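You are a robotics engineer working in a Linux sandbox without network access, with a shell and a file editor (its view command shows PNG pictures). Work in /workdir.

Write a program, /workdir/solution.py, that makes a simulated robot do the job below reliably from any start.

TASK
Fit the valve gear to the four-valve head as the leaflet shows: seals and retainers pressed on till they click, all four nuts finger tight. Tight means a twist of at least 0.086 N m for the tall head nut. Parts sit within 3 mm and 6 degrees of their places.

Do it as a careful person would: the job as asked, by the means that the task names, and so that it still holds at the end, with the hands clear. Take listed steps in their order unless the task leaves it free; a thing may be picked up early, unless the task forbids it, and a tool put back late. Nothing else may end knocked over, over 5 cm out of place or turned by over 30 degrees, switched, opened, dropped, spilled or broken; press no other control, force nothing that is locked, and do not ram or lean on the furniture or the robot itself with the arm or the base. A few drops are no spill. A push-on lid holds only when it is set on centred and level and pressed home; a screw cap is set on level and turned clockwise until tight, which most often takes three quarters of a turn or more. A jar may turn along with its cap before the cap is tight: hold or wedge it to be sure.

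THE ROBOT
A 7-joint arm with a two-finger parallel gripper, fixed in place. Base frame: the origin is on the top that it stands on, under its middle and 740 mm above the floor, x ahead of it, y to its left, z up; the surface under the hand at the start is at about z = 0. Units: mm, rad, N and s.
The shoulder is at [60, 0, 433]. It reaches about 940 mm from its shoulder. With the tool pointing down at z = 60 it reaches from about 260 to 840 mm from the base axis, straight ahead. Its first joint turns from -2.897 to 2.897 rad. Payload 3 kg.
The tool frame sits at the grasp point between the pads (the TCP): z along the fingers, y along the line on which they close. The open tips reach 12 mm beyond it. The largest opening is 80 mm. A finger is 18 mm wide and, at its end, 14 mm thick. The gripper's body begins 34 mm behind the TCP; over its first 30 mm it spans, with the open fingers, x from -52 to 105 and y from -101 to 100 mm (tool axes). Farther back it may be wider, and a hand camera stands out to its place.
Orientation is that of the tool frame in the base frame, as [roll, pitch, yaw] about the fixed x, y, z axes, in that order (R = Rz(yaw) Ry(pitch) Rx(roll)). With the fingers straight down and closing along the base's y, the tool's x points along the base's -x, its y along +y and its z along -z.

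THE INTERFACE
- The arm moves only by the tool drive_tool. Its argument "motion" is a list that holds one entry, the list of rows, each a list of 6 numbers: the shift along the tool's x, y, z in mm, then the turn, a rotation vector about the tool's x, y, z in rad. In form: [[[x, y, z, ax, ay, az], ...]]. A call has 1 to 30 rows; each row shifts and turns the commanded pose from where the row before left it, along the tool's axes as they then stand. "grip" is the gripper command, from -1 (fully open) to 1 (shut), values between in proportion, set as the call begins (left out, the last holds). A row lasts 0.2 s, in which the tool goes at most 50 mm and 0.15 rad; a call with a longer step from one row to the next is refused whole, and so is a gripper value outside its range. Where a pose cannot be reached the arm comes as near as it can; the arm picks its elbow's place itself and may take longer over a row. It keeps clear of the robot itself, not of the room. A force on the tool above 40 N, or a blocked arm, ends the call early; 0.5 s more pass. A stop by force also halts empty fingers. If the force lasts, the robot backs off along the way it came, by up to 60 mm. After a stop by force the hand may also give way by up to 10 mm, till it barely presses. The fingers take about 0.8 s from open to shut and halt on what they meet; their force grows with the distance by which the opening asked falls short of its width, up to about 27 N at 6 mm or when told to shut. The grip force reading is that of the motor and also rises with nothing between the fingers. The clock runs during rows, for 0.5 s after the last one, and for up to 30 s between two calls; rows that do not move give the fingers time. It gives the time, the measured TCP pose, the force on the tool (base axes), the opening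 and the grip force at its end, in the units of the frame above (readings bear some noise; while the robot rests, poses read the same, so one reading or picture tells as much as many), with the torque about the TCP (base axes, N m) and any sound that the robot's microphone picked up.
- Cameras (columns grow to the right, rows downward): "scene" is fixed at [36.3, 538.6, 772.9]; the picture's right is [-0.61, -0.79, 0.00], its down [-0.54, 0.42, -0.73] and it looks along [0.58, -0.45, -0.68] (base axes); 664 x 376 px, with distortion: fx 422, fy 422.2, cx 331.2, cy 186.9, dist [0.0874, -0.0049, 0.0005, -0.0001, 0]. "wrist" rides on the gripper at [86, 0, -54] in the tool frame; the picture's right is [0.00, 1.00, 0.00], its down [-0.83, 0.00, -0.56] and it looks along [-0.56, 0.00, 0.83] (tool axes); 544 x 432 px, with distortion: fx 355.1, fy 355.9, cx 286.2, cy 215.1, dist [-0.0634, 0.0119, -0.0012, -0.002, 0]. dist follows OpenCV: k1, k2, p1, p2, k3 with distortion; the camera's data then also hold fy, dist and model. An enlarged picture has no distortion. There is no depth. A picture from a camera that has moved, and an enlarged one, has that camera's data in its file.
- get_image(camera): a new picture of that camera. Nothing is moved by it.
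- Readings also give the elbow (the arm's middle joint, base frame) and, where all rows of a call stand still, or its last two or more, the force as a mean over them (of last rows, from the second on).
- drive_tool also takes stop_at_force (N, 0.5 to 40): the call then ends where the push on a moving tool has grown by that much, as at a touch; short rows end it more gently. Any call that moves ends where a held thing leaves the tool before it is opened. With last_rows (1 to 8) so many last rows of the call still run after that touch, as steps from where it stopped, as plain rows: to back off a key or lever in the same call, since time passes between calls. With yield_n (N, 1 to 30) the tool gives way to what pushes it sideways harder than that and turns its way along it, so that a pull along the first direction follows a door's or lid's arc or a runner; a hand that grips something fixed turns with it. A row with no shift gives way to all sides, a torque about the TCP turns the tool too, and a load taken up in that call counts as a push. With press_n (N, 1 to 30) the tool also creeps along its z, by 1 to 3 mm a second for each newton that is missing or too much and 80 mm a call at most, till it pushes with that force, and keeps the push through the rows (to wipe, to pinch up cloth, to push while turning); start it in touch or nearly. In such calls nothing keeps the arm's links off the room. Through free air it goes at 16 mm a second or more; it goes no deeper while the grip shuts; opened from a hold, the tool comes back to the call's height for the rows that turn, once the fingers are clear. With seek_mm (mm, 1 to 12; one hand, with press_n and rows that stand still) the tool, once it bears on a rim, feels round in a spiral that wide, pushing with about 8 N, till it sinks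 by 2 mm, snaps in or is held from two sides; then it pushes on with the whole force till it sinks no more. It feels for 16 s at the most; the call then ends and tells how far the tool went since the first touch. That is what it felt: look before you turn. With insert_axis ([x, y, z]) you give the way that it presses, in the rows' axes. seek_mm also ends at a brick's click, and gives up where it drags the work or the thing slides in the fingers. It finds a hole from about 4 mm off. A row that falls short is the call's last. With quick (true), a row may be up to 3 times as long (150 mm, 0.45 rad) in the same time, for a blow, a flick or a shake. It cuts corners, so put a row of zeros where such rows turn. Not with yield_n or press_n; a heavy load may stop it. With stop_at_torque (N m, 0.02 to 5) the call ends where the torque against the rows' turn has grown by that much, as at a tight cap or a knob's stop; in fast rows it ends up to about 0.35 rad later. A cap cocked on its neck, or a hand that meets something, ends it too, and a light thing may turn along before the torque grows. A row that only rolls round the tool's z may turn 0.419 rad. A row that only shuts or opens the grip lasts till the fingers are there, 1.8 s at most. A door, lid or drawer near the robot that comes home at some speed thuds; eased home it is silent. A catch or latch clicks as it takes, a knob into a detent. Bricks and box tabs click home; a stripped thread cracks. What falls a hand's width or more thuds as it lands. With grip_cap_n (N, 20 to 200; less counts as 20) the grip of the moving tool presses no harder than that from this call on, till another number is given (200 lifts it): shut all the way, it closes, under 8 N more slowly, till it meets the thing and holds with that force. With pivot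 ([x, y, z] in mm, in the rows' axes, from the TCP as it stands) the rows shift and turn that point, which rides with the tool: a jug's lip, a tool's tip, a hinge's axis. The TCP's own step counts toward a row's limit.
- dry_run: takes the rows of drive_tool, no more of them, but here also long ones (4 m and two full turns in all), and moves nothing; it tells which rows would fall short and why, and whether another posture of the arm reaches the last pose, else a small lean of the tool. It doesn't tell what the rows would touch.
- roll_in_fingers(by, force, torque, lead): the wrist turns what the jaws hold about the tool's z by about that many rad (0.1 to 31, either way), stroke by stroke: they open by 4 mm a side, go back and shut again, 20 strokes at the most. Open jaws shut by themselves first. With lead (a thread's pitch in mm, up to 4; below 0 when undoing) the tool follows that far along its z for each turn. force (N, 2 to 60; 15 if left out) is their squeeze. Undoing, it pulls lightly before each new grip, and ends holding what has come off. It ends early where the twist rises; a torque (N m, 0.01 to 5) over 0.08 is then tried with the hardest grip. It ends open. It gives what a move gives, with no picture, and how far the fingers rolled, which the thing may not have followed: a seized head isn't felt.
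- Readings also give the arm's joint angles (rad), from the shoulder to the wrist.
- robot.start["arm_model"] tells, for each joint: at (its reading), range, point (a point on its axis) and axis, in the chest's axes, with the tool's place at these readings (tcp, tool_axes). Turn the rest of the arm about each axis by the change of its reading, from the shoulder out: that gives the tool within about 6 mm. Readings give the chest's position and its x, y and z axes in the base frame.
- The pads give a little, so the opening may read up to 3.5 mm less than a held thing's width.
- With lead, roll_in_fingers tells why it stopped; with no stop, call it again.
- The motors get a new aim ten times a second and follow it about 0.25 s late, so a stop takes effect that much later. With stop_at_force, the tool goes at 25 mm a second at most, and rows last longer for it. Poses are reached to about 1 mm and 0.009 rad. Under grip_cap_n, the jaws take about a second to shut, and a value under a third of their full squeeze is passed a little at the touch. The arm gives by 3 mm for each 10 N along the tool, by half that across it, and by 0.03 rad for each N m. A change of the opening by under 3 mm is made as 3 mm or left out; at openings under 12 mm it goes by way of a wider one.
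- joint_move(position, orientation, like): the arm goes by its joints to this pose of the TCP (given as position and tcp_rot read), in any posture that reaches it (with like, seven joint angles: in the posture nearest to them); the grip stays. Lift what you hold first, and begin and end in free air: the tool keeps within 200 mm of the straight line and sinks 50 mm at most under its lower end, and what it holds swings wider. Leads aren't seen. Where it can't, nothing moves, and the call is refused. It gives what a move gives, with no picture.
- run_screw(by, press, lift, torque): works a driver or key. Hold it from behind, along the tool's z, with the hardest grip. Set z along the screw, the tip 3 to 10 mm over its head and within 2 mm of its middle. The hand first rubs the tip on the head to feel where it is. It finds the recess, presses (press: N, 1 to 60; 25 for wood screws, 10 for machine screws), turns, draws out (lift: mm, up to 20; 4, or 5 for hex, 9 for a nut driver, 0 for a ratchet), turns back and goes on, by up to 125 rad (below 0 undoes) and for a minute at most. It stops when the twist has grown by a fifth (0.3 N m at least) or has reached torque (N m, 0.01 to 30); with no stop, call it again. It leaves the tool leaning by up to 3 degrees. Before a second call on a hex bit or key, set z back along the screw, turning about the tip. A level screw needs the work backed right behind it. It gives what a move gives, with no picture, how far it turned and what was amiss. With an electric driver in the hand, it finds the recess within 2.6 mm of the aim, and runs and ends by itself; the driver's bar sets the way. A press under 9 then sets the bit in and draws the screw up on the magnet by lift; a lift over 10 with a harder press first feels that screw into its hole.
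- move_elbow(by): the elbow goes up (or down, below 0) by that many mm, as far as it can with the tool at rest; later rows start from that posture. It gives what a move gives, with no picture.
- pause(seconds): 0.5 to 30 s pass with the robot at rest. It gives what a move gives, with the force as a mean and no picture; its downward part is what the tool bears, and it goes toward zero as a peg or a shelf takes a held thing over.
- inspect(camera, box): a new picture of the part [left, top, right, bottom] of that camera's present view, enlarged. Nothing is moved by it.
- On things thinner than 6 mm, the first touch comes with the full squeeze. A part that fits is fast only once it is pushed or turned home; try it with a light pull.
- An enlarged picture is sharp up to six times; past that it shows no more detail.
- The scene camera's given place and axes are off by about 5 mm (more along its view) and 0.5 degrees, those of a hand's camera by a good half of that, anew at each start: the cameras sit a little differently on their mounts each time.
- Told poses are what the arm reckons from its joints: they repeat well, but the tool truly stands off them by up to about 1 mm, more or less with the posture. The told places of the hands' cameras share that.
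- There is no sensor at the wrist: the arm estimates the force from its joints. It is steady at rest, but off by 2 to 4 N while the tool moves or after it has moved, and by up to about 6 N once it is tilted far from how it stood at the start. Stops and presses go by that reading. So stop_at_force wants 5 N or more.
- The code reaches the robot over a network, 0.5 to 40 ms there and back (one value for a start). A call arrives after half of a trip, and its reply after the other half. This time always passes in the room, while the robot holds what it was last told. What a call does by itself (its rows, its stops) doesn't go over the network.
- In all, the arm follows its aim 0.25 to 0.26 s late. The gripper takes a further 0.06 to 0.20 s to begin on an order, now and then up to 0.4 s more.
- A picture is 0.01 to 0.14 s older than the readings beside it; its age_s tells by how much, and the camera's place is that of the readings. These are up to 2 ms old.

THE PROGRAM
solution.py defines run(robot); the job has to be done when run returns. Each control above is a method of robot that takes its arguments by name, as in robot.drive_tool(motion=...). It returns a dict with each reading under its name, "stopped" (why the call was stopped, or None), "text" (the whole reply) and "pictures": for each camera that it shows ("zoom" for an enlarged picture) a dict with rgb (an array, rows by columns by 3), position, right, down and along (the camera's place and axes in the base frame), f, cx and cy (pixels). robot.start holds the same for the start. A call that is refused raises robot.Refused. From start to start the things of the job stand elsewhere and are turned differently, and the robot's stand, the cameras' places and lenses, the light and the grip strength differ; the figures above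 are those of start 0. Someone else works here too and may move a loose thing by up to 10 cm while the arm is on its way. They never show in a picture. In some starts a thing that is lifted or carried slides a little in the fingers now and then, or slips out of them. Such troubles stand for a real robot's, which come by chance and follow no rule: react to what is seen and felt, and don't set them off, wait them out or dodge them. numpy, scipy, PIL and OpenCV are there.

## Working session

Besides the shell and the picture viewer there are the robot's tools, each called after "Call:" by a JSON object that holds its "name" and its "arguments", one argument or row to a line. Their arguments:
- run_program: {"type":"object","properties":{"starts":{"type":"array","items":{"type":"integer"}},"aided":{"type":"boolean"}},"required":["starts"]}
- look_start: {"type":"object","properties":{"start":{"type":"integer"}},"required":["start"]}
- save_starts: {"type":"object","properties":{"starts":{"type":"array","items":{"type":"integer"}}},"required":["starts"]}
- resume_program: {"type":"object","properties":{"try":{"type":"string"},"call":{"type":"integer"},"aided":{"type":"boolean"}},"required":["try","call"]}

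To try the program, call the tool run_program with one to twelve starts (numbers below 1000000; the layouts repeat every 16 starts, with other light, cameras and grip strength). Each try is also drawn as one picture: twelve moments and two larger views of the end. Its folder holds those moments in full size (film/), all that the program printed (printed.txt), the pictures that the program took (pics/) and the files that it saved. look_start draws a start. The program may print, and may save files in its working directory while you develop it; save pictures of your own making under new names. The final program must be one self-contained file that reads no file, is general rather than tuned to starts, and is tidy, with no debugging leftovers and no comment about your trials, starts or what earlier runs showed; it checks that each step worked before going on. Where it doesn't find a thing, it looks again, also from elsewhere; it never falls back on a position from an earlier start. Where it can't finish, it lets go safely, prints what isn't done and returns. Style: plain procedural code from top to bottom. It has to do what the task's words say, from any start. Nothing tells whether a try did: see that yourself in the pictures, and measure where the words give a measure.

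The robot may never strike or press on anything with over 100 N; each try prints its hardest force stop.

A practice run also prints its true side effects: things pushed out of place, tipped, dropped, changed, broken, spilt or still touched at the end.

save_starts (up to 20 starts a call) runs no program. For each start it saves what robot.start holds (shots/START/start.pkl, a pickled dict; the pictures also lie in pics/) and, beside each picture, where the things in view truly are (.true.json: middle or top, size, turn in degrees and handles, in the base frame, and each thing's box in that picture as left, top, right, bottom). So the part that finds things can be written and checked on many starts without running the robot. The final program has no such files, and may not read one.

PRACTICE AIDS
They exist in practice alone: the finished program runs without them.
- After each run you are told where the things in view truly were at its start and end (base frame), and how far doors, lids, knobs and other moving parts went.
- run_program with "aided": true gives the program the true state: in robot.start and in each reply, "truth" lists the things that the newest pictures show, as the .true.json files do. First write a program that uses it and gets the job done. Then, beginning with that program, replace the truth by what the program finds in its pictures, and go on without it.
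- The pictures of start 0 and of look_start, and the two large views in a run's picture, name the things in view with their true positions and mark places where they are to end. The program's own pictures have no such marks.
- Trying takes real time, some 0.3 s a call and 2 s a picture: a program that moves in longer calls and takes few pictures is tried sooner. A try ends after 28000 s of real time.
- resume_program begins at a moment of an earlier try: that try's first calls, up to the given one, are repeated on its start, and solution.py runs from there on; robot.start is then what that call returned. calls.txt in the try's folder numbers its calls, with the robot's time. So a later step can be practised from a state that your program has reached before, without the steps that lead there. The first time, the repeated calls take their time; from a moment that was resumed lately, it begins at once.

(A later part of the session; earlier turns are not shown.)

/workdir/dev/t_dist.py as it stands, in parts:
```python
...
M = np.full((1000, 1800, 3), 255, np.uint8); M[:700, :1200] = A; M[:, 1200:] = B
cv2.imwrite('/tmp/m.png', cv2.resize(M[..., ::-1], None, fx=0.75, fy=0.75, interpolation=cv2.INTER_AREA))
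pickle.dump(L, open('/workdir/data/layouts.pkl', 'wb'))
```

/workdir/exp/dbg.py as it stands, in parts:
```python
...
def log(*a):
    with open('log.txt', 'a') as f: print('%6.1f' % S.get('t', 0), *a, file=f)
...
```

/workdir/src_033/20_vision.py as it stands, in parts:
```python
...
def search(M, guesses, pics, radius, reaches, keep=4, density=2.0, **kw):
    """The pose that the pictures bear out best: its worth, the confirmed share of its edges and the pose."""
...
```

```bash
cd /workdir && cat lg.sh; for s in 33 51 36 42 44 39 49 58 43 41; do echo "== $s"; grep -E "=====|lower|press|INSERT|SLIP|force|heard|snap" runs/034_start$s/log.txt | cut -c1-110 | head -42 | grep -vE "camshaft" | awk '{printf "%s | ", $0} /=====/{printf "\n"}' | sed 's/  */ /g' | cut -c1-900; echo; done | head -70
```

```text
#!/bin/bash
# lg.sh RUN from to : compact log between two sim times
awk -v a=${2:-0} -v b=${3:-99999} '$1>=a && $1<=b' /workdir/runs/$1/log.txt | sed -E 's/STOP stopped in row [0-9]+: the force on the tool changed[^{]*/touch /; s/STOP stopped in row [0-9]+: the force on the tool passed[^{]*/40N /; s/ +/ /g; s/the twist at the wrist rose to the torque asked for/TIGHT/' | cut -c1-${4:-170}
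== 33
 107.8 ===== seal [33. 15. 82.2] | 
 153.7 ! p [610.5 316.1 26.6] F [-0.2 2. 2. ] gap 8.3 STOP stopped in row 14: the force on the tool ch | 193.6 lower -0.5 F 2.2 miss [0.07 0.11] | 197.8 ! p [407.3 296. 102.5] F [0.8 3.1 0.8] gap 6.4 STOP stopped in row 4: the force on the tool change | 199.3 lower 1.6 F 3.3 miss [0.53 0.4 ] | 199.3 ! p [407. 295.6 101.3] F [-2.7 -5. 21.4] gap 6.6 {'heard': 'snap'} | 200.4 press 7 0.4 F 22.1 | 202.2 ===== seal [ 33. -15. 82.2] | 
 260.1 lower 0.3 F 2.7 miss [ 0.12 -0.24] | 265.6 ! p [407.1 325.5 102.7] F [0. 0.7 2.7] gap 6.6 STOP stopped in row 4: the force on the tool change | 266.9 lower 1.8 F 2.8 miss [0.57 0.1 ] | 269.3 ! p [407.1 325.5 101.9] F [1.1 0.2 0.9] gap 6.6 STOP stopped in row 2: the force on the tool change | 270.4 lower 1.0 F 1.4 miss [0.57 0.1 ] | 271.5 press 7 0.5 F 21.5 | 273.2 ===== seal [-33. 15. 82.2] | 
 346.6 lower 0.6 F 3.0 miss [0.01 0.52] | 354.1 ! p [473.3 295.5 102.5] F [0.6 1.9 2.5] gap 7.4 STOP stopped in row 5: the force on the tool change | 355.6 lower 1.6 F 3.2 miss [0.76 0.11] | 356.8 press 7 1.1 F 22.8 | 356.8 ! p [472.7 295.5 101.3] F [-6.3 -6.7 28.5] gap 7.4 {'heard': 'snap'} | 357.5 press 10 0.4 F 29.9 | 359.3 ===== seal [-33. -15. 82.2] | 
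 387.2 lower 0.4 F 2.9 miss [-0.03 0.15] | 391.7 ! p [472.9 325.5 102.7] F [1.1 2.1 1.4] gap 6.6 STOP stopped in row 5: the force on the tool change | 393.1 lower 1.8 F 2.8 miss [0.31 0.02] | 395.5 ! p [472.9 325.6 102.6] F [0. 0.2 4.6] gap 6.6 STOP stopped in row 2: the force on the tool change | 396.6 lower 1.7 F 4.6 miss [0.31 0.12] | 398.9 ! p [472.9 325.5 102.6] F [0.6 0.4 5.5] gap 6.6 STOP stopped in row 2: the force on the tool change | 400.0 lower 1.7 F 5.5 miss [0.31 0.02] | 401.1 press 7 1.3 F 26.2 | 401.1 ! p [472.9 325.5 101.3] F [-8.9 -6.5 32.3] gap 6.6 {'heard': 'snap'} | 401.9 press 10 0.4 F 34.1 | 439.8 ! p [296.5 229.4 58.5] F [-1.5 0.4 -1.3] gap 26.2 STOP stopped in row 19: the force on the tool c | 479.9 ! p [670.8 406. 45.3] F [ 3.2 -2.9 3.6] gap 26.1 STOP stopped in row 15: the force on the tool c | 527.5 lower -0.2 F 6.5 miss [0.69 0.04] | 530.7 ===== carrier | 
 557.5 ! p [157.3 318. 56.2] F [ 1.1 -0.7 -1.2] gap 17.8 STOP stopped in row 14: the force on the tool c | 

== 51
 82.9 ===== seal [33. 15. 82.2] | 
 132.5 ! p [407.4 246. 125.2] F [-0.5 -0.4 0.8] gap 7.7 STOP stopped in row 2: the force on the tool cha | 133.6 lower 1.6 F 1.0 miss [0.05 0.2 ] | 138.8 ! p [408.5 245.7 106.6] F [ 0.9 0.5 -0.4] gap 13.4 STOP stopped in row 3: the force on the tool ch | 139.9 lower 5.7 F 1.1 miss [1.26 0.15] | 142.2 ! p [408.1 245.7 106.6] F [ 1.4 -0.6 1.7] gap 12.2 STOP stopped in row 3: the force on the tool ch | 143.3 lower 5.7 F 2.3 miss [0.86 0.15] | 145.6 ! p [407. 245.8 103.3] F [1.3 1.5 0.2] gap 12.2 STOP stopped in row 3: the force on the tool chang | 146.7 lower 2.4 F 2.0 miss [-0.24 0.25] | 148.0 press 7 -4.3 F 11.0 | 152.7 ! p [407.2 246.1 102.5] F [-0.7 0.2 1. ] gap 6.1 STOP stopped in row 15: the force on the tool ch | 156.2 lower 1.6 F 1.2 miss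 [-0.02 0.57] | 156.2 ! p [407.2 245.9 101.2] F [-5.8 -2.6 24. ] gap 6.2 {'heard': 'snap'} | 157.3 press 7 0.3 F 24.8 | 159.0 ===== seal [ 33. -15.
 188.8 lower 1.6 F 4.5 miss [ 0.02 -0.26] | 197.5 lower -7.0 F 1.8 miss [0.02 0.01] | 205.3 lower -6.4 F 2.2 miss [ 0.33 -0.08] | 207.0 INSERT FAILED | 255.2 ! p [416.8 287. 101. ] F [ 1.2 -0.2 2.1] gap 17.8 STOP stopped in row 5: the force on the tool ch | 344.4 ! p [413.4 282.9 92. ] F [-1.7 -0.3 0.3] gap 17.8 STOP stopped in row 7: the force on the tool ch | 375.3 ! p [413. 283. 100.8] F [-0.2 0.1 2.2] gap 17.6 STOP stopped in row 3: the force on the tool ch | 446.0 ! p [655.2 185.6 27.1] F [-1.9 0.7 1.2] gap 7.5 STOP stopped in row 14: the force on the tool ch | 483.4 ! p [407.4 276.4 124.7] F [0.6 0.3 2.7] gap 7.7 STOP stopped in row 2: the force on the tool change | 484.6 lower 1.1 F 2.8 miss [-0.2 0.18] | 488.6 ! p [407.3 276.7 105.6] F [-2.5 3.1 0.5] gap 12.0 STOP stopped in row 2: the force on the tool ch | 489.6 lower 4.7 F 4.0 miss [-0.15 0.46] | 491.9 ! p [407.2 276.7 103.2] 
 580.5 lower 1.4 F 5.0 miss [0.39 0.46] | 585.8 lower -6.6 F 1.7 miss [0.47 0.06] | 593.6 lower -6.5 F 1.7 miss [0.5 0.36] | 595.3 INSERT FAILED | 

== 36
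 132.9 ===== seal [33. 15. 82.2] | 
 192.3 lower 0.6 F 3.2 miss [-0.22 0.16] | 196.1 ! p [ 245.4 -408.1 102.6] F [0.6 4.4 2.8] gap 8.0 STOP stopped in row 4: the force on the tool cha | 197.4 lower 1.7 F 5.2 miss [-0.28 -0.54] | 199.7 ! p [ 245.5 -408.1 101.6] F [0.1 3.1 0.5] gap 8.0 STOP stopped in row 2: the force on the tool cha | 200.8 lower 0.7 F 3.1 miss [-0.18 -0.54] | 201.9 press 7 0.3 F 20.1 | 203.6 ===== seal [ 33. -15. 82.2] | 
 228.5 lower 1.1 F 5.0 miss [-0.33 0.71] | 236.1 lower -7.0 F 4.0 miss [0.16 0.16] | 246.1 lower -6.5 F 3.0 miss [ 0.02 -0.36] | 247.8 INSERT FAILED | 596.6 ! p [ 259.6 -402.7 86.1] F [-1. 0.9 -0.1] gap 9.2 STOP stopped in row 3: the force on the tool | 674.0 ! p [ 255.5 -402.3 87. ] F [0.7 1.5 0.7] gap 9.6 STOP stopped in row 3: the force on the tool cha | 706.8 ! p [ 328.1 -227.8 32.1] F [-1.1 3.1 1.1] gap 7.4 STOP stopped in row 14: the force on the tool | 814.9 lower 1.1 F 3.3 miss [ 0.16 -0.07] | 818.7 ! p [ 275.4 -405.9 102.5] F [-0.1 2.9 0.5] gap 8.0 STOP stopped in row 4: the force on the tool | 819.9 lower 1.7 F 2.9 miss [0.18 0.27] | 819.9 ! p [ 275.3 -405.9 101.2] F [-3.4 9.5 21. ] gap 8.0 {'heard': 'snap'} | 821.0 press 7 0.4 F 23.3 | 822.7 ===== seal [-33. 15. 82.2] | 
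 887.9 ! p [ 244.4 -473.1 126. ] F [-1.2 3.6 1. ] gap 7.4 STOP stopped in row 2: the force on the tool | 889.0 lower 2.8 F 3.9 miss [-0.21 -0.11] | 892.0 lower -0.4 F 3.8 miss [-0.11 -0.01] | 895.8 ! p [ 244.4 -473.2 102.4] F [-0.7 2.7 1.3] gap 6.0 STOP stopped in row 4: the force on the tool | 897.0 lower 1.6 F 3.1 miss [-0.26 -0.44] | 897.0 ! p [ 244.3 -473.2 101.2] F [-3. 9.9 22.2] gap 6.0 {'heard': 'snap'} | 898.1 press 7 0.4 F 24.5 | 899.9 ===== seal [-33. -15. 82.2] | 
 932.9 ! p [ 377. -264.7 26.7] F [-1.7 0.9 -1.7] gap 7.4 STOP stopped in row 14: the force on the tool | 971.3 lower 1.5 F 4.0 miss [-0. 0.37] | 982.2 lower -6.7 F 3.1 miss [ 0.39 -0.29] | 993.4 lower -6.6 F 2.4 miss [ 0.21 -0.09] | 995.1 INSERT FAILED | 1270.3 ! p [ 336.4 -597.2 26.8] F [-1.4 2.3 0.9] gap 7.2 STOP stopped in row 14: the force on the tool | 1302.5 lower 1.9 F 3.8 miss [ 0.71 -0.27] | 1305.5 lower 1.8 F 5.2 miss [ 0.61 -0.77] | 1308.6 lower 1.6 F 4.2 miss [ 0.11 -1.37] | 1313.7 ! p [ 275. -473.3 107.3] F [-0.3 1.3 0.4] gap 12.4 STOP stopped in row 3: the force on the tool | 1314.8 lower 6.5 F 1.4 miss [ 0.07 -0.05] | 1317.1 ! p [ 275.4 -473.2 106.4] F [-0.8 1.8 0.9] gap 12.2 STOP stopped in row 3: the force on the tool | 1318.2 lower 5.6 F 2.2 miss [0.47 0.05] | 

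== 42
 134.0 ===== seal [33. 15. 82.2] | 
 178.1 lower 1.4 F 2.6 miss [0.37 0.21] | 183.6 lower -6.6 F 1.8 miss [-0.23 0.02] | 188.1 ! p [557.6 211.4 102.6] F [-1. -0.6 -0.6] gap 8.1 STOP stopped in row 14: the force on the tool ch | 191.5 lower 1.8 F 1.3 miss [0.25 0.34] | 193.8 ! p [558.2 211.7 102.6] F [ 1.7 0. -1. ] gap 8.1 STOP stopped in row 2: the force on the tool cha | 194.9 lower 1.8 F 2.0 miss [0.85 0.64] | 197.3 ! p [558.2 211.2 102.5] F [0.8 0.5 2. ] gap 8.1 STOP stopped in row 2: the force on the tool change | 198.4 lower 1.7 F 2.2 miss [0.85 0.14] | 198.4 ! p [558.3 211.5 101.3] F [-4.5 -1.4 19.4] gap 8.6 {'heard': 'snap'} | 199.5 press 7 0.5 F 20.0 | 201.3 ===== seal [ 33. -15. 82.2] | 
 238.6 lower 1.3 F 3.2 miss [ 0.42 -0.21] | 244.2 ! p [577.7 190. 102.6] F [ 0.2 0.2 -0.4] gap 6.5 STOP stopped in row 4: the force on the tool cha | 245.6 lower 1.7 F 0.5 miss [ 0.08 -0.17] | 247.9 ! p [577.9 189.8 101.9] F [ 0.3 -0.9 1.3] gap 6.5 STOP stopped in row 2: the force on the tool cha | 249.0 lower 1.0 F 1.6 miss [ 0.28 -0.37] | 250.1 press 7 0.6 F 18.2 | 251.9 ===== seal [-33. 15. 82.2] | 
 314.6 lower 0.8 F 3.2 miss [0.47 0.19] | 321.0 ! p [509.3 163.6 106.8] F [0.6 1.4 1.3] gap 13.2 STOP stopped in row 3: the force on the tool chang | 322.2 lower 5.9 F 2.0 miss [-0.35 -0.92] | 324.5 ! p [509.4 163.7 106.8] F [0.8 1.5 1.7] gap 13.2 STOP stopped in row 3: the force on the tool chang | 325.6 lower 5.9 F 2.4 miss [-0.25 -0.82] | 327.9 ! p [509.5 163.8 106.7] F [0.5 1.6 1.3] gap 13.2 STOP stopped in row 3: the force on the tool chang | 329.1 lower 5.8 F 2.1 miss [-0.15 -0.72] | 339.3 ! p [510. 165.5 132.1] F [0.9 3. 2.4] gap 6.5 STOP stopped in row 5: the force on the tool change | 340.8 lower 31.2 F 3.9 miss [0.25 0.81] | 343.2 ! p [510.4 164.9 131.2] F [1.3 2.8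 1.7] gap 6.5 STOP stopped in row 3: the force on the tool change | 344.4 lower 30.3 F 3.5 miss [0.65 0.21] | 346.7 ! p [509.7 164.5 102.5] F [0.1 0.1 1.7] gap 6.5 STOP stopped in row 11: the force on the tool chang |
 398.2 lower 0.9 F 3.5 miss [-0.15 0.32] | 406.7 ! p [531.6 143.2 105.3] F [2. 0.7 1.2] gap 13.2 STOP stopped in row 3: the force on the tool chang | 408.0 lower 4.5 F 2.4 miss [ 0.42 -0.26] | 410.3 ! p [531.6 143.2 105.2] F [2.1 0.7 1.1] gap 13.2 STOP stopped in row 3: the force on the tool chang | 411.4 lower 4.4 F 2.5 miss [ 0.42 -0.26] | 413.8 ! p [531.7 143.2 105.2] F [2.3 0.6 1. ] gap 13.2 STOP stopped in row 3: the force on the tool chang | 414.9 lower 4.4 F 2.6 miss [ 0.52 -0.26] | 

== 44
 138.8 ===== seal [33. 15. 82.2] | 
 200.2 SLIP since 4.7 at [-74.39 -39.54 109.78] | 247.3 ! p [ 540.4 -318.1 53.4] F [-2. 0.9 1.4] gap 8.4 STOP stopped in row 6: the force on the tool | 278.1 lower 1.7 F 6.6 miss [-0.25 0.09] | 281.2 lower -0.1 F 2.6 miss [-0.35 -0.01] | 285.1 ! p [ 426.7 -149.7 102.8] F [0.6 0.7 2.2] gap 6.6 STOP stopped in row 4: the force on the tool cha | 286.4 lower 1.9 F 2.4 miss [ 0.08 -0.41] | 288.8 ! p [ 426.8 -149.7 102.7] F [-0.8 -0.9 2.2] gap 6.6 STOP stopped in row 2: the force on the tool | 289.8 lower 1.8 F 2.5 miss [ 0.18 -0.41] | 292.1 ! p [ 426.8 -149.6 102.7] F [1.3 0.2 1.3] gap 6.6 STOP stopped in row 2: the force on the tool cha | 293.1 lower 1.8 F 1.8 miss [ 0.18 -0.31] | 293.1 ! p [ 426.5 -149.6 101.1] F [-6.5 0.1 26.5] gap 6.6 {'heard': 'snap'} | 294.2 press 7 0.2 F 27.3 | 296.0 ===== seal [ 33. -15. 82.2] | 
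 326.1 lower 1.0 F 5.2 miss [-0.32 -0.02] | 330.0 ! p [ 448.3 -128.9 106.9] F [-0.4 0.3 3.4] gap 13.6 STOP stopped in row 3: the force on the tool | 331.1 lower 6.0 F 3.4 miss [ 0.53 -1.03] | 333.4 ! p [ 448.1 -127.5 100.3] F [ 0.5 -0.7 3. ] gap 11.9 STOP stopped in row 4: the force on the tool | 334.7 lower -0.6 F 3.1 miss [0.33 0.37] | 335.9 press 7 -1.9 F 14.3 | 336.6 press 10 -3.6 F 19.2 | 342.4 ! p [ 448.8 -128.2 102. ] F [ 0.2 -0.9 0.4] gap 8.0 STOP stopped in row 14: the force on the tool | 345.8 lower 1.1 F 1.0 miss [ 0.46 -0. ] | 346.9 press 7 0.4 F 19.0 | 348.6 ===== seal [-33. 15. 82.2] | 
 386.3 ! p [ 473.2 -196.2 124.2] F [-0.4 0.1 3.5] gap 8.4 STOP stopped in row 2: the force on the tool | 387.5 lower 1.1 F 3.5 miss [-0.22 -0.38] | 393.0 lower -6.8 F 4.1 miss [ 0.25 -0.09] | 397.6 ! p [ 473.8 -195.8 102.7] F [-1.6 -0.4 5.7] gap 5.9 STOP stopped in row 14: the force on the tool | 401.0 lower 1.8 F 5.9 miss [0.15 0.08] | 403.3 ! p [ 474. -195.7 102.8] F [-2.3 0.6 1.6] gap 5.9 STOP stopped in row 2: the force on the tool | 404.4 lower 1.9 F 2.9 miss [0.35 0.18] | 406.7 ! p [ 473.9 -195.9 101.8] F [ 0.2 -0.9 2.4] gap 5.9 STOP stopped in row 2: the force on the tool | 407.8 lower 0.9 F 2.6 miss [ 0.25 -0.02] | 409.0 press 7 0.5 F 22.4 | 410.7 ===== seal [-33. -15. 82.2] | 
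 447.7 lower 1.1 F 4.7 miss [-0.02 0.02] | 452.8 ! p [ 494.2 -174.7 106. ] F [-1.5 0.3 1.9] gap 13.3 STOP stopped in row 3: the force on the tool | 453.9 lower 5.1 F 2.4 miss [-0.69 0.06] | 456.2 ! p [ 494.4 -174.6 104.9] F [-0.3 0.2 1.7] gap 12.9 STOP stopped in row 3: the force on the tool | 457.4 lower 4.0 F 1.7 miss [-0.49 0.16] | 459.8 ! p [ 494.5 -174.6 104.7] F [-0.7 -1.8 2.2] gap 12.9 STOP stopped in row 3: the force on the tool | 

== 39
 95.9 ===== seal [33. 15. 82.2] | 
 164.9 lower 0.7 F 2.1 miss [-0.6 -0.31] | 169.6 ! p [ 194.7 -407.2 102.8] F [ 0.5 -1.3 2.3] gap 6.2 STOP stopped in row 3: the force on the tool | 170.8 lower 1.9 F 2.7 miss [-0.29 -0.32] | 173.1 ! p [ 194.7 -407.3 103. ] F [ 0. -1.5 2.3] gap 6.2 STOP stopped in row 2: the force on the tool | 174.1 lower 2.1 F 2.7 miss [-0.29 -0.42] | 176.4 ! p [ 194.7 -407.3 102.7] F [-0.4 2.4 8.2] gap 6.2 STOP stopped in row 3: the force on the tool | 177.6 lower 1.8 F 8.6 miss [-0.29 -0.42] | 177.6 ! p [ 194.4 -406.9 101.3] F [-2.4 4.9 23. ] gap 6.2 {'heard': 'snap'} | 178.7 press 7 0.4 F 23.6 | 180.4 ===== seal [ 33. -15. 82.2] | 
 207.2 lower 2.1 F 4.6 miss [-0.32 -0.41] | 210.2 lower -1.3 F 5.3 miss [ 0.68 -0.51] | 214.3 ! p [ 224.1 -406.9 102.7] F [-1.3 -1.7 3.6] gap 6.4 STOP stopped in row 4: the force on the tool | 215.6 lower 1.9 F 4.2 miss [-0.18 -0.74] | 217.9 ! p [ 224. -406.9 101.7] F [-0.4 -1.8 0. ] gap 6.4 STOP stopped in row 2: the force on the tool | 219.0 lower 0.9 F 1.8 miss [-0.28 -0.74] | 220.1 press 7 0.7 F 18.3 | 221.8 ===== seal [-33. 15. 82.2] | 
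 294.1 lower 1.0 F 3.0 miss [0.23 0.28] | 301.4 ! p [ 194.1 -473. 102. ] F [ 1.4 -0.6 1.4] gap 12.8 STOP stopped in row 4: the force on the tool | 302.8 lower 1.2 F 2.1 miss [-0.35 -0.32] | 303.9 press 7 -0.6 F 19.7 | 304.6 press 10 -1.1 F 25.2 | 305.3 press 13 -2.0 F 30.5 | 306.0 press 16 -12.7 F 5.5 | 310.5 ! p [ 194.4 -473. 102.7] F [-0.4 -1.9 0.8] gap 7.8 STOP stopped in row 15: the force on the tool | 313.9 lower 1.9 F 2.1 miss [-0.16 -0.23] | 316.2 ! p [ 194.1 -473.2 102.6] F [1. 1.5 6.1] gap 7.8 STOP stopped in row 2: the force on the tool cha | 317.3 lower 1.8 F 6.4 miss [-0.46 -0.43] | 319.6 ! p [ 194.1 -473.5 102.6] F [-0.3 -1.8 6.3] gap 7.8 STOP stopped in row 2: the force on the tool | 320.6 lower 1.8 F 6.6 miss [-0.46 -0.73] | 320.6 ! p [ 194.3 -473.4 101.5] F [-2.2 3.5 23.7] gap 7.8 {'heard': 'snap'} | 321.7 press 7 0.7 F 24.1 | 323.4 ===== seal [-33. -15. 82.2] | 
 346.1 ! p [ 202.1 -777.1 26.5] F [-0.3 -0.4 2.2] gap 21.6 STOP stopped in row 7: the force on the tool | 391.4 lower 1.4 F 4.9 miss [ 0.19 -0.27] | 402.6 lower -6.8 F 2.4 miss [0.42 0.12] | 415.9 lower -6.3 F 1.0 miss [0.53 0.06] | 417.6 INSERT FAILED | 799.0 ! p [ 354.6 -154.8 53.1] F [-0.1 -0.6 1.9] gap 34.8 STOP stopped in row 7: the force on the tool | 

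== 49
 87.9 ===== seal [33. 15. 82.2] | 
 165.1 lower 1.8 F 3.5 miss [ 0.32 -0.41] | 168.1 lower -0.0 F 1.5 miss [ 0.02 -0.81] | 177.4 ! p [406.5 295.3 102.5] F [ 0.9 -0.4 0.9] gap 6.1 STOP stopped in row 4: the force on the tool cha | 178.7 lower 1.7 F 1.3 miss [0.15 0.16] | 178.7 ! p [406.4 295.1 101. ] F [-4.5 -5.2 19.7] gap 6.1 {'heard': 'snap'} | 179.8 press 7 0.2 F 20.9 | 181.6 ===== seal [ 33. -15. 82.2] | 
 243.9 lower 0.4 F 1.7 miss [-0.09 -0.01] | 249.8 ! p [407. 325.4 102.5] F [-0.5 -0.6 -1.5] gap 6.1 STOP stopped in row 4: the force on the tool cha | 251.2 lower 1.7 F 1.7 miss [0.46 0.14] | 251.2 ! p [407. 325.2 101.1] F [-5.5 -6.2 18.4] gap 6.1 {'heard': 'snap'} | 252.3 press 7 0.3 F 20.2 | 254.0 ===== seal [-33. 15. 82.2] | 
 326.1 lower 0.5 F 5.5 miss [-0.01 0.16] | 333.0 ! p [472.7 295. 102.4] F [-0.2 -0.4 -0.4] gap 6.1 STOP stopped in row 3: the force on the tool cha | 334.2 lower 1.6 F 0.6 miss [ 0.3 -0.18] | 334.2 ! p [472.5 294.8 101.1] F [-7.1 -5.1 18.5] gap 6.1 {'heard': 'snap'} | 335.3 press 7 0.3 F 20.5 | 337.0 ===== seal [-33. -15. 82.2] | 
 368.5 ! p [471.7 325.3 125.4] F [-0.3 -0.9 0.6] gap 7.5 STOP stopped in row 2: the force on the tool cha | 369.6 lower 1.5 F 1.1 miss [-0.8 0.16] | 373.6 ! p [472.6 325.6 106.3] F [0.5 0.7 0.4] gap 9.3 STOP stopped in row 3: the force on the tool change | 374.8 lower 5.5 F 0.9 miss [0.18 0.37] | 377.1 ! p [472.6 325.8 105.6] F [0. 0.1 0.9] gap 9.3 STOP stopped in row 3: the force on the tool change | 378.1 lower 4.8 F 0.9 miss [0.18 0.57] | 381.0 lower -6.7 F 1.5 miss [-0.12 0.17] | 389.9 lower -6.3 F 0.7 miss [-0.27 0.03] | 391.6 INSERT FAILED | 431.9 ! p [669.7 343.6 31.9] F [-1.8 0.5 1. ] gap 11.6 STOP stopped in row 14: the force on the tool c | 500.1 lower 1.4 F 3.3 miss [0.21 0.3 ] | 509.6 ! p [472.1 325.2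 106.6] F [-0.4 0.3 -0.6] gap 13.0 STOP stopped in row 2: the force on the tool ch | 510.6 lower 5.8 F 0.8 miss [-0.24 0.13] | 512.9 ! p [472.6 325.1 105.8] F [-0.3 0.7 -0.2] gap

== 58
 112.3 ===== seal [33. 15. 82.2] | 
 166.0 ! p [556.2 210.6 125.1] F [0.1 1.9 1.5] gap 8.2 STOP stopped in row 2: the force on the tool change | 167.2 lower 1.5 F 2.4 miss [-0.43 -0.12] | 172.6 lower -6.4 F 1.1 miss [-0.14 -0.11] | 181.6 lower -6.7 F 2.2 miss [ 0.12 -0.27] | 183.3 INSERT FAILED | 328.9 lower 1.2 F 6.7 miss [-0.07 0.13] | 332.9 ! p [557.6 212.1 107.1] F [-0.1 1.7 1.6] gap 13.7 STOP stopped in row 3: the force on the tool ch | 334.0 lower 6.3 F 2.3 miss [0.73 0.52] | 336.4 ! p [557.3 211.3 103.3] F [ 1.4 -0.1 -0.6] gap 12.3 STOP stopped in row 3: the force on the tool ch | 337.5 lower 2.5 F 1.5 miss [ 0.43 -0.28] | 340.9 lower -6.4 F 4.4 miss [ 0.73 -0.28] | 349.9 ! p [556.9 212.8 102.9] F [ 0.5 1.8 -0.2] gap 6.7 STOP stopped in row 15: the force on the tool ch | 353.4 lower 2.1 F 1.9 miss [-0.35 0.47] | 355.7 ! p [557.4 212.4 102.8] F [-1.7 -0.3 3.1] gap 6.7 STOP stopped in row 3: the force on the tool cha 
 427.4 lower 1.6 F 2.6 miss [ 0.12 -0.77] | 433.5 ! p [579.1 190.8 102.8] F [0.3 0.2 0.5] gap 6.8 STOP stopped in row 5: the force on the tool change | 434.9 lower 2.0 F 0.6 miss [ 0.51 -0.36] | 437.3 ! p [579. 190.8 101.9] F [0. 0.4 1.2] gap 6.8 STOP stopped in row 2: the force on the tool change | 438.4 lower 1.1 F 1.3 miss [ 0.41 -0.36] | 439.5 press 7 0.7 F 19.2 | 441.2 ===== seal [-33. 15. 82.2] | 
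 476.5 lower 1.6 F 3.7 miss [0.15 0.35] | 485.2 lower -6.8 F 1.3 miss [0.09 0.05] | 495.4 lower -6.8 F 1.8 miss [0.44 0.27] | 497.1 INSERT FAILED | 566.5 ! p [507.2 -4.8 32.4] F [-1.3 -0.3 0. ] gap 8.4 STOP stopped in row 14: the force on the tool ch | 605.4 ! p [357.2 36.9 27.2] F [0.5 1.7 1.9] gap 8.2 STOP stopped in row 14: the force on the tool chang | 649.5 ! p [449.1 -18.3 27.2] F [-2.4 -0.1 1.7] gap 8.0 STOP stopped in row 14: the force on the tool ch | 685.7 ! p [510.2 166.9 125.4] F [0.9 0.3 1.2] gap 8.6 STOP stopped in row 2: the force on the tool change | 686.9 lower 2.3 F 1.5 miss [-0.27 -0.11] | 690.0 lower 2.1 F 5.2 miss [0.73 0.19] | 693.0 lower 2.1 F 4.1 miss [0.63 0.09] | 701.7 lower -7.0 F 1.4 miss [-0.54 0.31] | 709.4 ! p [511.4 165.1 122.3] F [0.2 1.1 0.4] gap 6.7 STOP stopped in row 7: the force on the tool change | 711.4 lower 21.4 F 1.2 miss [ 0.29 -0.76] | 

== 43
 77.2 ===== seal [33. 15. 82.2] | 
 123.1 lower 1.4 F 3.5 miss [-0.07 -0.08] | 129.1 ! p [ 425.9 -220.5 103.7] F [-0.6 -0.7 0.5] gap 11.8 STOP stopped in row 3: the force on the tool | 130.2 lower 2.9 F 1.0 miss [0.71 0.19] | 132.5 ! p [ 425.8 -220.3 103.3] F [-0.7 -0.9 0.2] gap 11.8 STOP stopped in row 3: the force on the tool | 133.6 lower 2.5 F 1.2 miss [0.61 0.39] | 135.9 ! p [ 425.8 -220.3 102.8] F [-0.8 -0.4 0. ] gap 11.8 STOP stopped in row 3: the force on the tool | 137.0 lower 2.0 F 0.9 miss [0.61 0.39] | 138.1 press 7 1.4 F 24.3 | 138.8 press 10 -1.8 F 22.3 | 139.5 press 13 -6.1 F 18.5 | 145.6 ! p [ 425.5 -221. 102.7] F [-0.7 -1.7 1.8] gap 8.1 STOP stopped in row 14: the force on the tool | 148.9 lower 1.9 F 2.6 miss [ 0.02 -0.36] | 151.2 ! p [ 425.5 -221.4 101.5] F [ 0.1 -1.7 3.2] gap 8.1 STOP stopped in row 2: the force on the tool | 152.3 lower 0.7 F 3.6 miss [ 0.02 -0.76] |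 153.4 press 7 0.5 F 25.3 | 155.1 =
 186.7 ! p [ 446.8 -200.2 124.3] F [-0.4 -1.3 0.8] gap 8.1 STOP stopped in row 2: the force on the tool | 187.8 lower 1.4 F 1.6 miss [-0.14 -0.32] | 192.7 ! p [ 447. -199.7 106.4] F [-0.9 -0.8 0.5] gap 12.2 STOP stopped in row 2: the force on the tool | 193.6 lower 5.6 F 1.3 miss [ 0.08 -0.02] | 195.9 ! p [ 447.5 -199.1 104.3] F [-0.5 -1. -0.6] gap 11.8 STOP stopped in row 3: the force on the tool | 197.0 lower 3.5 F 1.3 miss [0.58 0.58] | 199.3 ! p [ 447.2 -199.2 102.5] F [-0.1 -0.6 -0.3] gap 11.8 STOP stopped in row 3: the force on the tool | 200.5 lower 1.7 F 0.7 miss [0.28 0.48] | 201.6 press 7 0.6 F 20.8 | 202.3 press 10 -8.8 F 4.9 | 209.2 ! p [ 447.9 -199.3 102.4] F [-1. -1.2 1. ] gap 8.1 STOP stopped in row 15: the force on the tool | 212.7 lower 1.5 F 1.9 miss [0.66 0.06] | 213.8 press 7 1.1 F 22.9 | 213.8 ! p [ 447.6 -199.2 101.1] F [-7.4 3.9 29. ] gap 8.1 {'heard': 'snap'} | 21
 273.1 lower 1.1 F 2.4 miss [ 0.06 -0.12] | 282.3 ! p [ 473.2 -267.7 102.7] F [ 0.1 -0.2 1.9] gap 7.4 STOP stopped in row 4: the force on the tool | 283.6 lower 1.8 F 1.9 miss [ 0.67 -0.82] | 285.9 ! p [ 473. -267.6 101.4] F [-0.4 0.5 0.4] gap 7.4 STOP stopped in row 2: the force on the tool | 287.0 lower 0.5 F 0.8 miss [ 0.47 -0.72] | 288.1 press 7 0.4 F 18.7 | 289.8 ===== seal [-33. -15. 82.2] | 
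 335.3 lower 1.3 F 3.8 miss [ 0.31 -0. ] | 340.6 lower -6.3 F 1.4 miss [-0.41 -0.05] | 

== 41
 126.2 ===== seal [33. 15. 82.2] | 
 186.5 lower 2.2 F 7.4 miss [0.44 0.3 ] | 189.6 lower 1.4 F 8.2 miss [-0.16 0.3 ] | 195.2 ! p [ 461.4 -114. 102.1] F [-1.2 0. 1.4] gap 11.8 STOP stopped in row 5: the force on the tool | 196.7 lower 1.3 F 1.8 miss [-0.41 0.03] | 197.8 press 7 -6.3 F 3.7 | 202.3 ! p [ 461.4 -114. 102.6] F [-1.2 0. 0.5] gap 7.7 STOP stopped in row 14: the force on the tool | 205.6 lower 1.8 F 1.3 miss [-0.28 -0.12] | 208.0 ! p [ 462.1 -114. 101.7] F [-0.9 0. 0.3] gap 7.7 STOP stopped in row 2: the force on the tool | 209.1 lower 0.9 F 0.9 miss [ 0.42 -0.12] | 210.3 press 7 0.6 F 23.4 | 212.0 ===== seal [ 33. -15. 82.2] | 
 244.6 lower 1.6 F 4.2 miss [0.27 0.38] | 249.9 ! p [483.7 -93.2 106.7] F [-0.5 -0.9 0.1] gap 13.9 STOP stopped in row 3: the force on the tool ch | 251.1 lower 5.9 F 1.0 miss [ 0.44 -0.66] | 253.4 ! p [483.6 -92.8 100.7] F [-1.6 -1.2 1. ] gap 13.1 STOP stopped in row 3: the force on the tool ch | 254.6 lower -0.1 F 2.2 miss [ 0.34 -0.26] | 255.8 press 7 -0.5 F 17.5 | 256.5 press 10 -1.1 F 25.1 | 257.3 press 13 -4.7 F 24.0 | 267.9 ! p [484. -93.6 102.8] F [-0.7 -1.5 1.6] gap 8.0 STOP stopped in row 14: the force on the tool ch | 271.2 lower 2.0 F 2.3 miss [ 0.48 -0.51] | 273.6 ! p [483.9 -93.3 101.8] F [ 0.1 -1.3 -0.1] gap 7.8 STOP stopped in row 2: the force on the tool cha | 274.7 lower 1.0 F 1.3 miss [ 0.38 -0.21] | 275.8 press 7 0.6 F 19.0 | 277.6 ===== seal [-33. 15. 82.2] | 
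 353.1 lower 2.1 F 6.5 miss [ 0.45 -0.06] | 356.7 lower 0.1 F 1.3 miss [-0.05 0.44] | 360.8 ! p [ 508.8 -161.5 102.7] F [-0.6 -0.6 0.1] gap 6.6 STOP stopped in row 4: the force on the tool | 362.2 lower 1.9 F 0.9 miss [-0.03 -0.41] | 364.5 ! p [ 509. -161.2 102.5] F [-2.1 -0.3 5.7] gap 6.6 STOP stopped in row 2: the force on the tool | 365.6 lower 1.7 F 6.1 miss [ 0.17 -0.11] | 365.6 ! p [ 509.3 -161.3 101.5] F [-8. 1.4 22.8] gap 6.7 {'heard': 'snap'} | 366.7 press 7 0.7 F 24.2 | 368.5 ===== seal [-33. -15. 82.2] | 
 474.1 ! p [ 529.7 -140.4 125. ] F [0. 0.5 1.1] gap 8.2 STOP stopped in row 2: the force on the tool cha | 475.2 lower 2.1 F 1.2 miss [0.12 0.16] | 478.3 lower -0.0 F 0.4 miss [-0.28 -0.24] | 483.9 ! p [ 530.1 -139.8 102.7] F [-1.5 -0.1 2. ] gap 6.2 STOP stopped in row 3: the force on the tool | 485.1 lower 1.9 F 2.5 miss [-0.1 -0.12] | 487.4 ! p [ 530.2 -140. 102.7] F [-0.1 0. 0.3] gap 6.2 STOP stopped in row 2: the force on the tool | 488.6 lower 1.9 F 0.3 miss [-0. -0.32] | 
```

```bash
cd /workdir && ls runs/034_start*/d*_dropped.jpg | wc -l && python3 - <<'EOF'
import glob, cv2, numpy as np, re
fs = sorted(glob.glob('/workdir/runs/034_start*/d*_dropped.jpg'))[:48]
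ims=[]
for f in fs:
    im=cv2.imread(f); h,w=im.shape[:2]; im=cv2.resize(im[:, w//2-h//3:w//2+h//3],(160,240)); cv2.putText(im,re.search(r'start(\d+)/d(\d+)',f).expand(r'\1:\2'),(2,14),0,0.5,(0,255,255),1); ims.append(im)
while len(ims)%12: ims.append(ims[0]*0)
cv2.imwrite('/tmp/m.png', np.vstack([np.hstack(ims[i:i+12]) for i in range(0,len(ims),12)]))
EOF
```

```text
49
```

View /tmp/m.png

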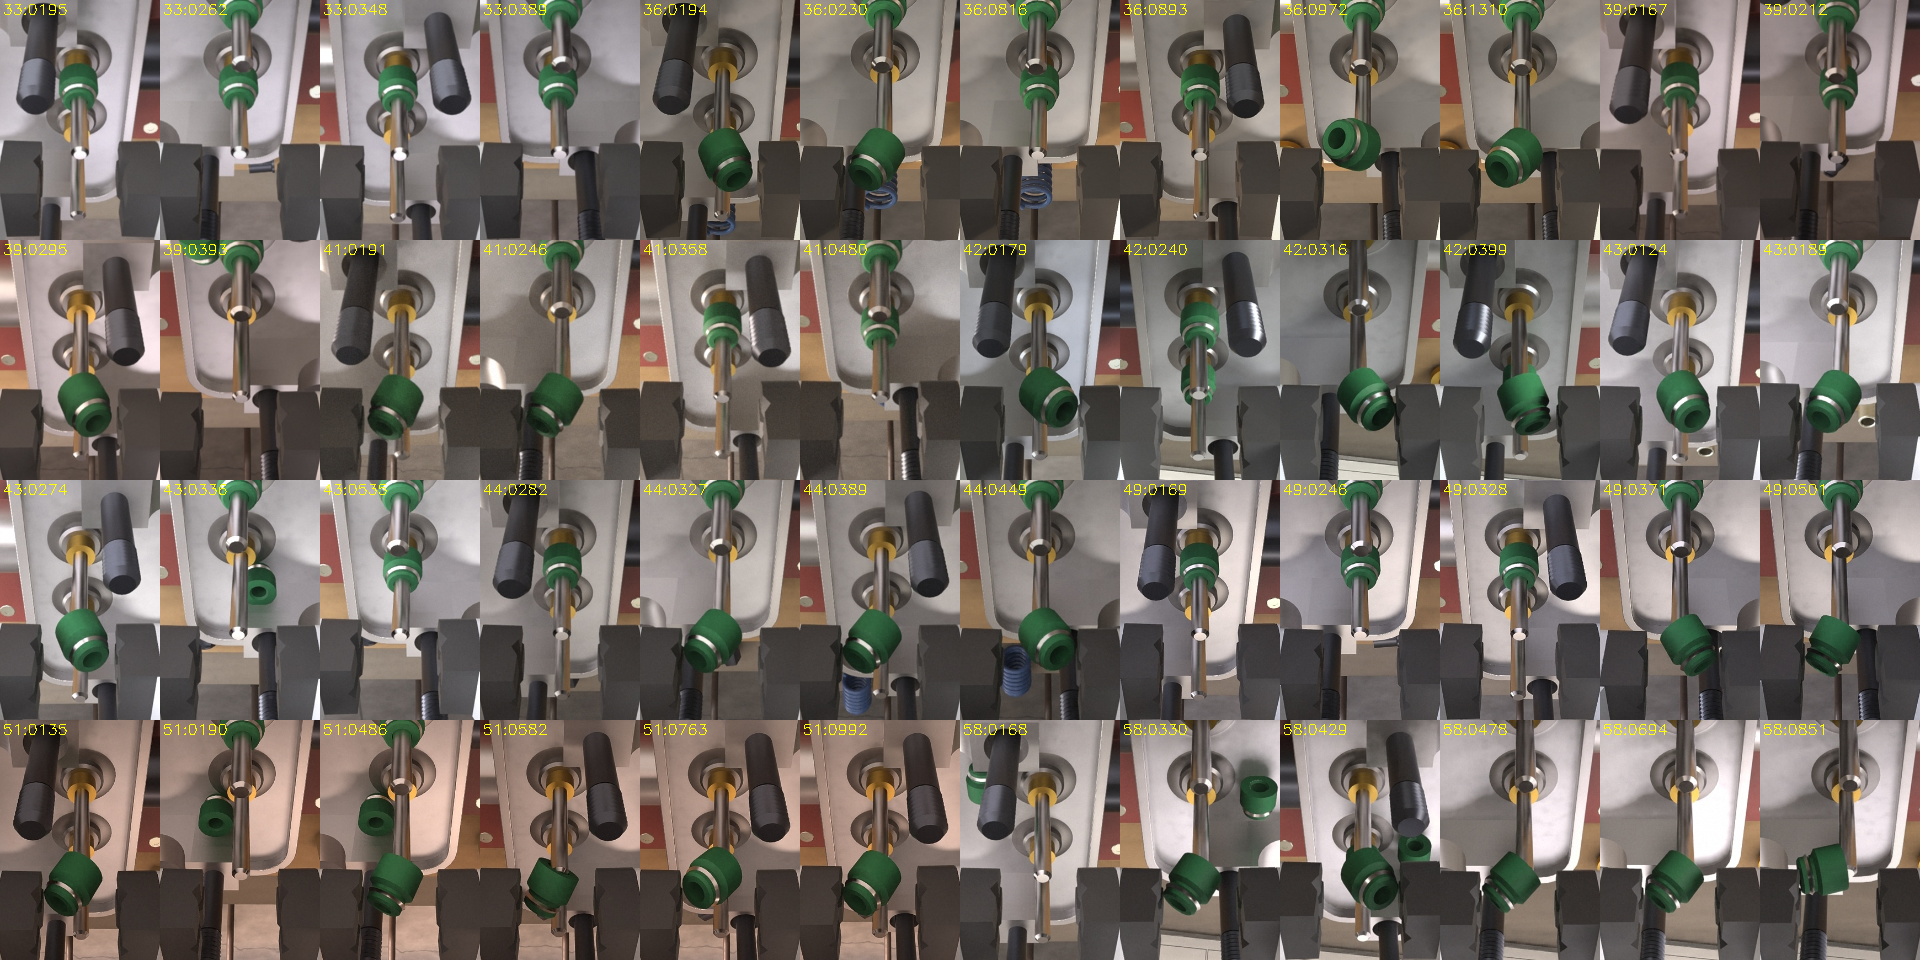

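```bash
cd /workdir && grep -n "ENTRY = \|lower(shift" -A1 src_033/70_fit.py | cut -c1-170; python3 - <<'EOF'
import glob,re
for f in sorted(glob.glob('/workdir/runs/033_start*/log.txt')):
    L=open(f).read().split('\n'); out=[]; on=False; cur=None
    for l in L:
        if '===== spring' in l: break
        if 'inhand' in l: cur=[]; out.append(cur); m=re.search(r'inhand (\S+) \[(.*?)\] \[(.*?)\]',l); cur.append('G'+' '.join('%.1f'%float(x) for x in m.group(2).split()))
        elif cur is not None:
            m=re.search(r'lower (\S+) F (\S+) miss \[(.*)\]',l)
            if m: cur.append('L%s(F%s)'%(m.group(1),m.group(2)))
            elif 'SLIP' in l: cur.append('SLIP')
            elif 'passed' in l: cur.append('40N:'+re.search(r'passed[^(]*\(?(.{0,22})',l).group(1))
            elif 'snap' in l: cur.append('snap')
            elif 'FAILED' in l: cur.append('FAIL')
            elif 'press ' in l: cur.append('P'+l.split()[3])
            elif 'examine' in l: cur=None
    print(f.split('/')[-2], ' || '.join(' '.join(c[1:]) for c in out if len(c)>1))
EOF
```

```text
7:ENTRY = dict(seal=(36, 0.5), spring=(46, 0), retainer=(14, 0.7), camshaft=(24, 0), dowel=(39, 11.3), carrier=(34.5, 0),
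8-             nut=(11, 7.9))
--
188:        left = lower(shift(z=release) @ goal, 22 if kind == 'seal' else 10, 0 if kind == 'dowel' else 2.5)
189-        if S['held'] and left > (2.5 if kind in ('nut', 'camshaft', 'carrier') else 5):
033_start16 L0.4(F7.2) L1.8(F1.0) L1.9(F0.6) L1.5(F4.6) snap P0.5 || L31.2(F0.8) L0.5(F4.0) L1.6(F3.4) snap P0.5 || L0.3(F5.3) L1.7(F2.2) L1.5(F5.6) snap P0.2 || L30.7(F1.3) L-0.4(F5.5) L1.5(F1.5) P1.1 snap P0.5
033_start17 L-1.8(F1.9) L1.7(F2.4) L1.7(F2.1) snap L0.8(F2.1) P0.4 || L0.3(F10.1) L1.9(F2.1) L2.0(F2.0) L1.9(F1.3) snap P0.5 || L-2.3(F1.0) L1.8(F0.4) snap L1.0(F0.8) P0.4 || L0.6(F8.2) L1.8(F1.8) L1.7(F2.6) L1.7(F3.2) snap P0.5
033_start18 L31.4(F1.0) L-1.9(F0.7) L1.9(F1.4) snap L0.7(F0.8) P0.6 || L31.5(F1.0) L0.3(F7.8) L1.9(F1.1) snap L1.3(F1.0) P0.6 || L24.1(F1.2) L-1.3(F1.0) L1.8(F1.0) snap L1.0(F1.3) P0.5 || L0.5(F8.8) L2.0(F1.7) L1.9(F2.0) snap L0.9(F0.6) P0.7
033_start20 L-0.2(F7.0) L1.2(F2.3) snap P-0.0 || L0.0(F6.0) L1.3(F2.4) P0.9 snap P-0.3 || L0.1(F9.3) L1.1(F3.0) snap P-0.2 || L29.4(F1.0) L24.3(F0.8) L-2.0(F2.5) L0.9(F1.0) snap P-0.2
033_start21 L0.4(F8.0) L1.5(F3.2) P1.0 snap P-0.1 || L19.7(F3.2) SLIP L6.3(F2.0) L-7.5(F1.3) L-8.0(F2.7) FAIL || L-2.3(F4.0) L1.6(F1.4) snap P0.2 || L-2.5(F1.5) L1.4(F0.6) P0.9 snap P-0.3 || L0.6(F7.3) L1.2(F2.3) snap P0.1
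033_start22 L31.7(F2.1) L0.5(F2.0) L1.9(F2.5) snap L1.0(F1.8) P0.4 || L26.7(F1.8) L23.3(F3.2) L21.2(F2.4) || L32.2(F4.6) L-0.1(F7.6) L1.9(F4.5) snap L1.2(F2.0) P0.6 || L28.5(F1.4) L25.1(F2.0) L23.8(F3.1) || L31.9(F3.1) L-1.8(F4.6) L1.9(F2.7) snap L0.7(F2.3) P0.5 || L31.6(F2.4) L0.5(F6.9) L1.7(F2.5) snap L0.7(F1.6) P0.5
033_start23 L0.0(F7.6) L1.5(F3.0) snap P0.4 || L31.1(F2.1) L-1.2(F6.4) L1.9(F2.6) snap L0.6(F1.5) P0.4 || L14.7(F1.3) L-1.3(F1.9) L1.9(F2.2) snap L1.1(F1.9) P0.5 || 40N:the readings are from  L29.0(F1.5) SLIP L5.4(F1.5) L-6.3(F2.4) L-7.4(F3.1) FAIL || L29.7(F2.5) L-1.6(F2.8) L1.7(F3.5) snap P0.6
033_start26 L1.0(F8.7) L1.8(F1.2) snap L0.6(F1.1) P0.2 || L0.6(F6.8) L1.7(F2.3) snap L0.7(F2.1) P0.6 || L31.4(F0.8) L0.4(F6.5) L1.8(F0.6) snap L0.3(F0.6) P0.2 || L0.7(F8.5) L1.8(F0.9) snap L0.7(F0.8) P0.4
033_start27 L-2.4(F0.6) L1.7(F1.7) L1.6(F3.5) snap P0.0 || L-2.7(F0.7) L1.9(F1.1) snap L0.9(F0.9) P0.4 || L-2.2(F0.5) L1.7(F1.5) L1.7(F4.6) snap L0.6(F0.5) P0.4 || L19.2(F0.3) L-1.7(F4.1) L1.6(F2.2) snap P0.4
033_start28 SLIP L13.8(F2.1) L-7.6(F2.0) L-7.7(F1.2) FAIL || L-2.7(F1.1) L1.7(F0.2) L1.8(F1.3) snap L0.7(F1.3) P0.5 || L20.7(F2.0) L17.8(F1.4) L17.8(F1.5) || SLIP L8.0(F0.8) L-6.7(F1.8) L31.4(F0.3) L29.3(F0.7) L1.7(F3.7) snap P0.6 || L20.9(F2.2) L19.6(F2.4) L-1.2(F6.4) L1.7(F2.1) snap L0.9(F3.1) P0.5 || L19.4(F1.8) 40N:the readings are from  SLIP L11.7(F5.6) L-7.0(F1.4) L-7.3(F1.4) FAIL || 40N:the readings are from  SLIP L12.3(F4.1) L-6.6(F1.0) L-7.2(F2.4) FAIL || L21.2(F0.8) L17.6(F1.5) L17.5(F0.4) || L-1.5(F1.6) L2.0(F2.3) L2.1(F1.8) L1.9(F5.4) snap P0.7
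033_start30 L31.1(F1.5) snap L-0.8(F3.8) || L31.3(F2.9) L-0.4(F5.8) L1.7(F1.0) snap P0.4 || L31.3(F2.1) L0.1(F6.6) L1.8(F0.7) L1.8(F2.5) L1.7(F6.4) snap P0.4 || L0.4(F6.0) L1.6(F1.0) snap P0.3
033_start35 L31.9(F1.6) L0.6(F11.2) snap L1.2(F3.4) P0.6 || L31.6(F4.9) L0.7(F9.3) L1.9(F5.2) snap L0.7(F5.2) P0.6 || L32.0(F2.6) L0.5(F10.1) L2.0(F3.0) snap L1.0(F3.2) P0.8 || L32.1(F1.6) L0.5(F13.5) L2.1(F5.1) L2.0(F7.2) L2.0(F8.6) P1.5 snap P0.6
```

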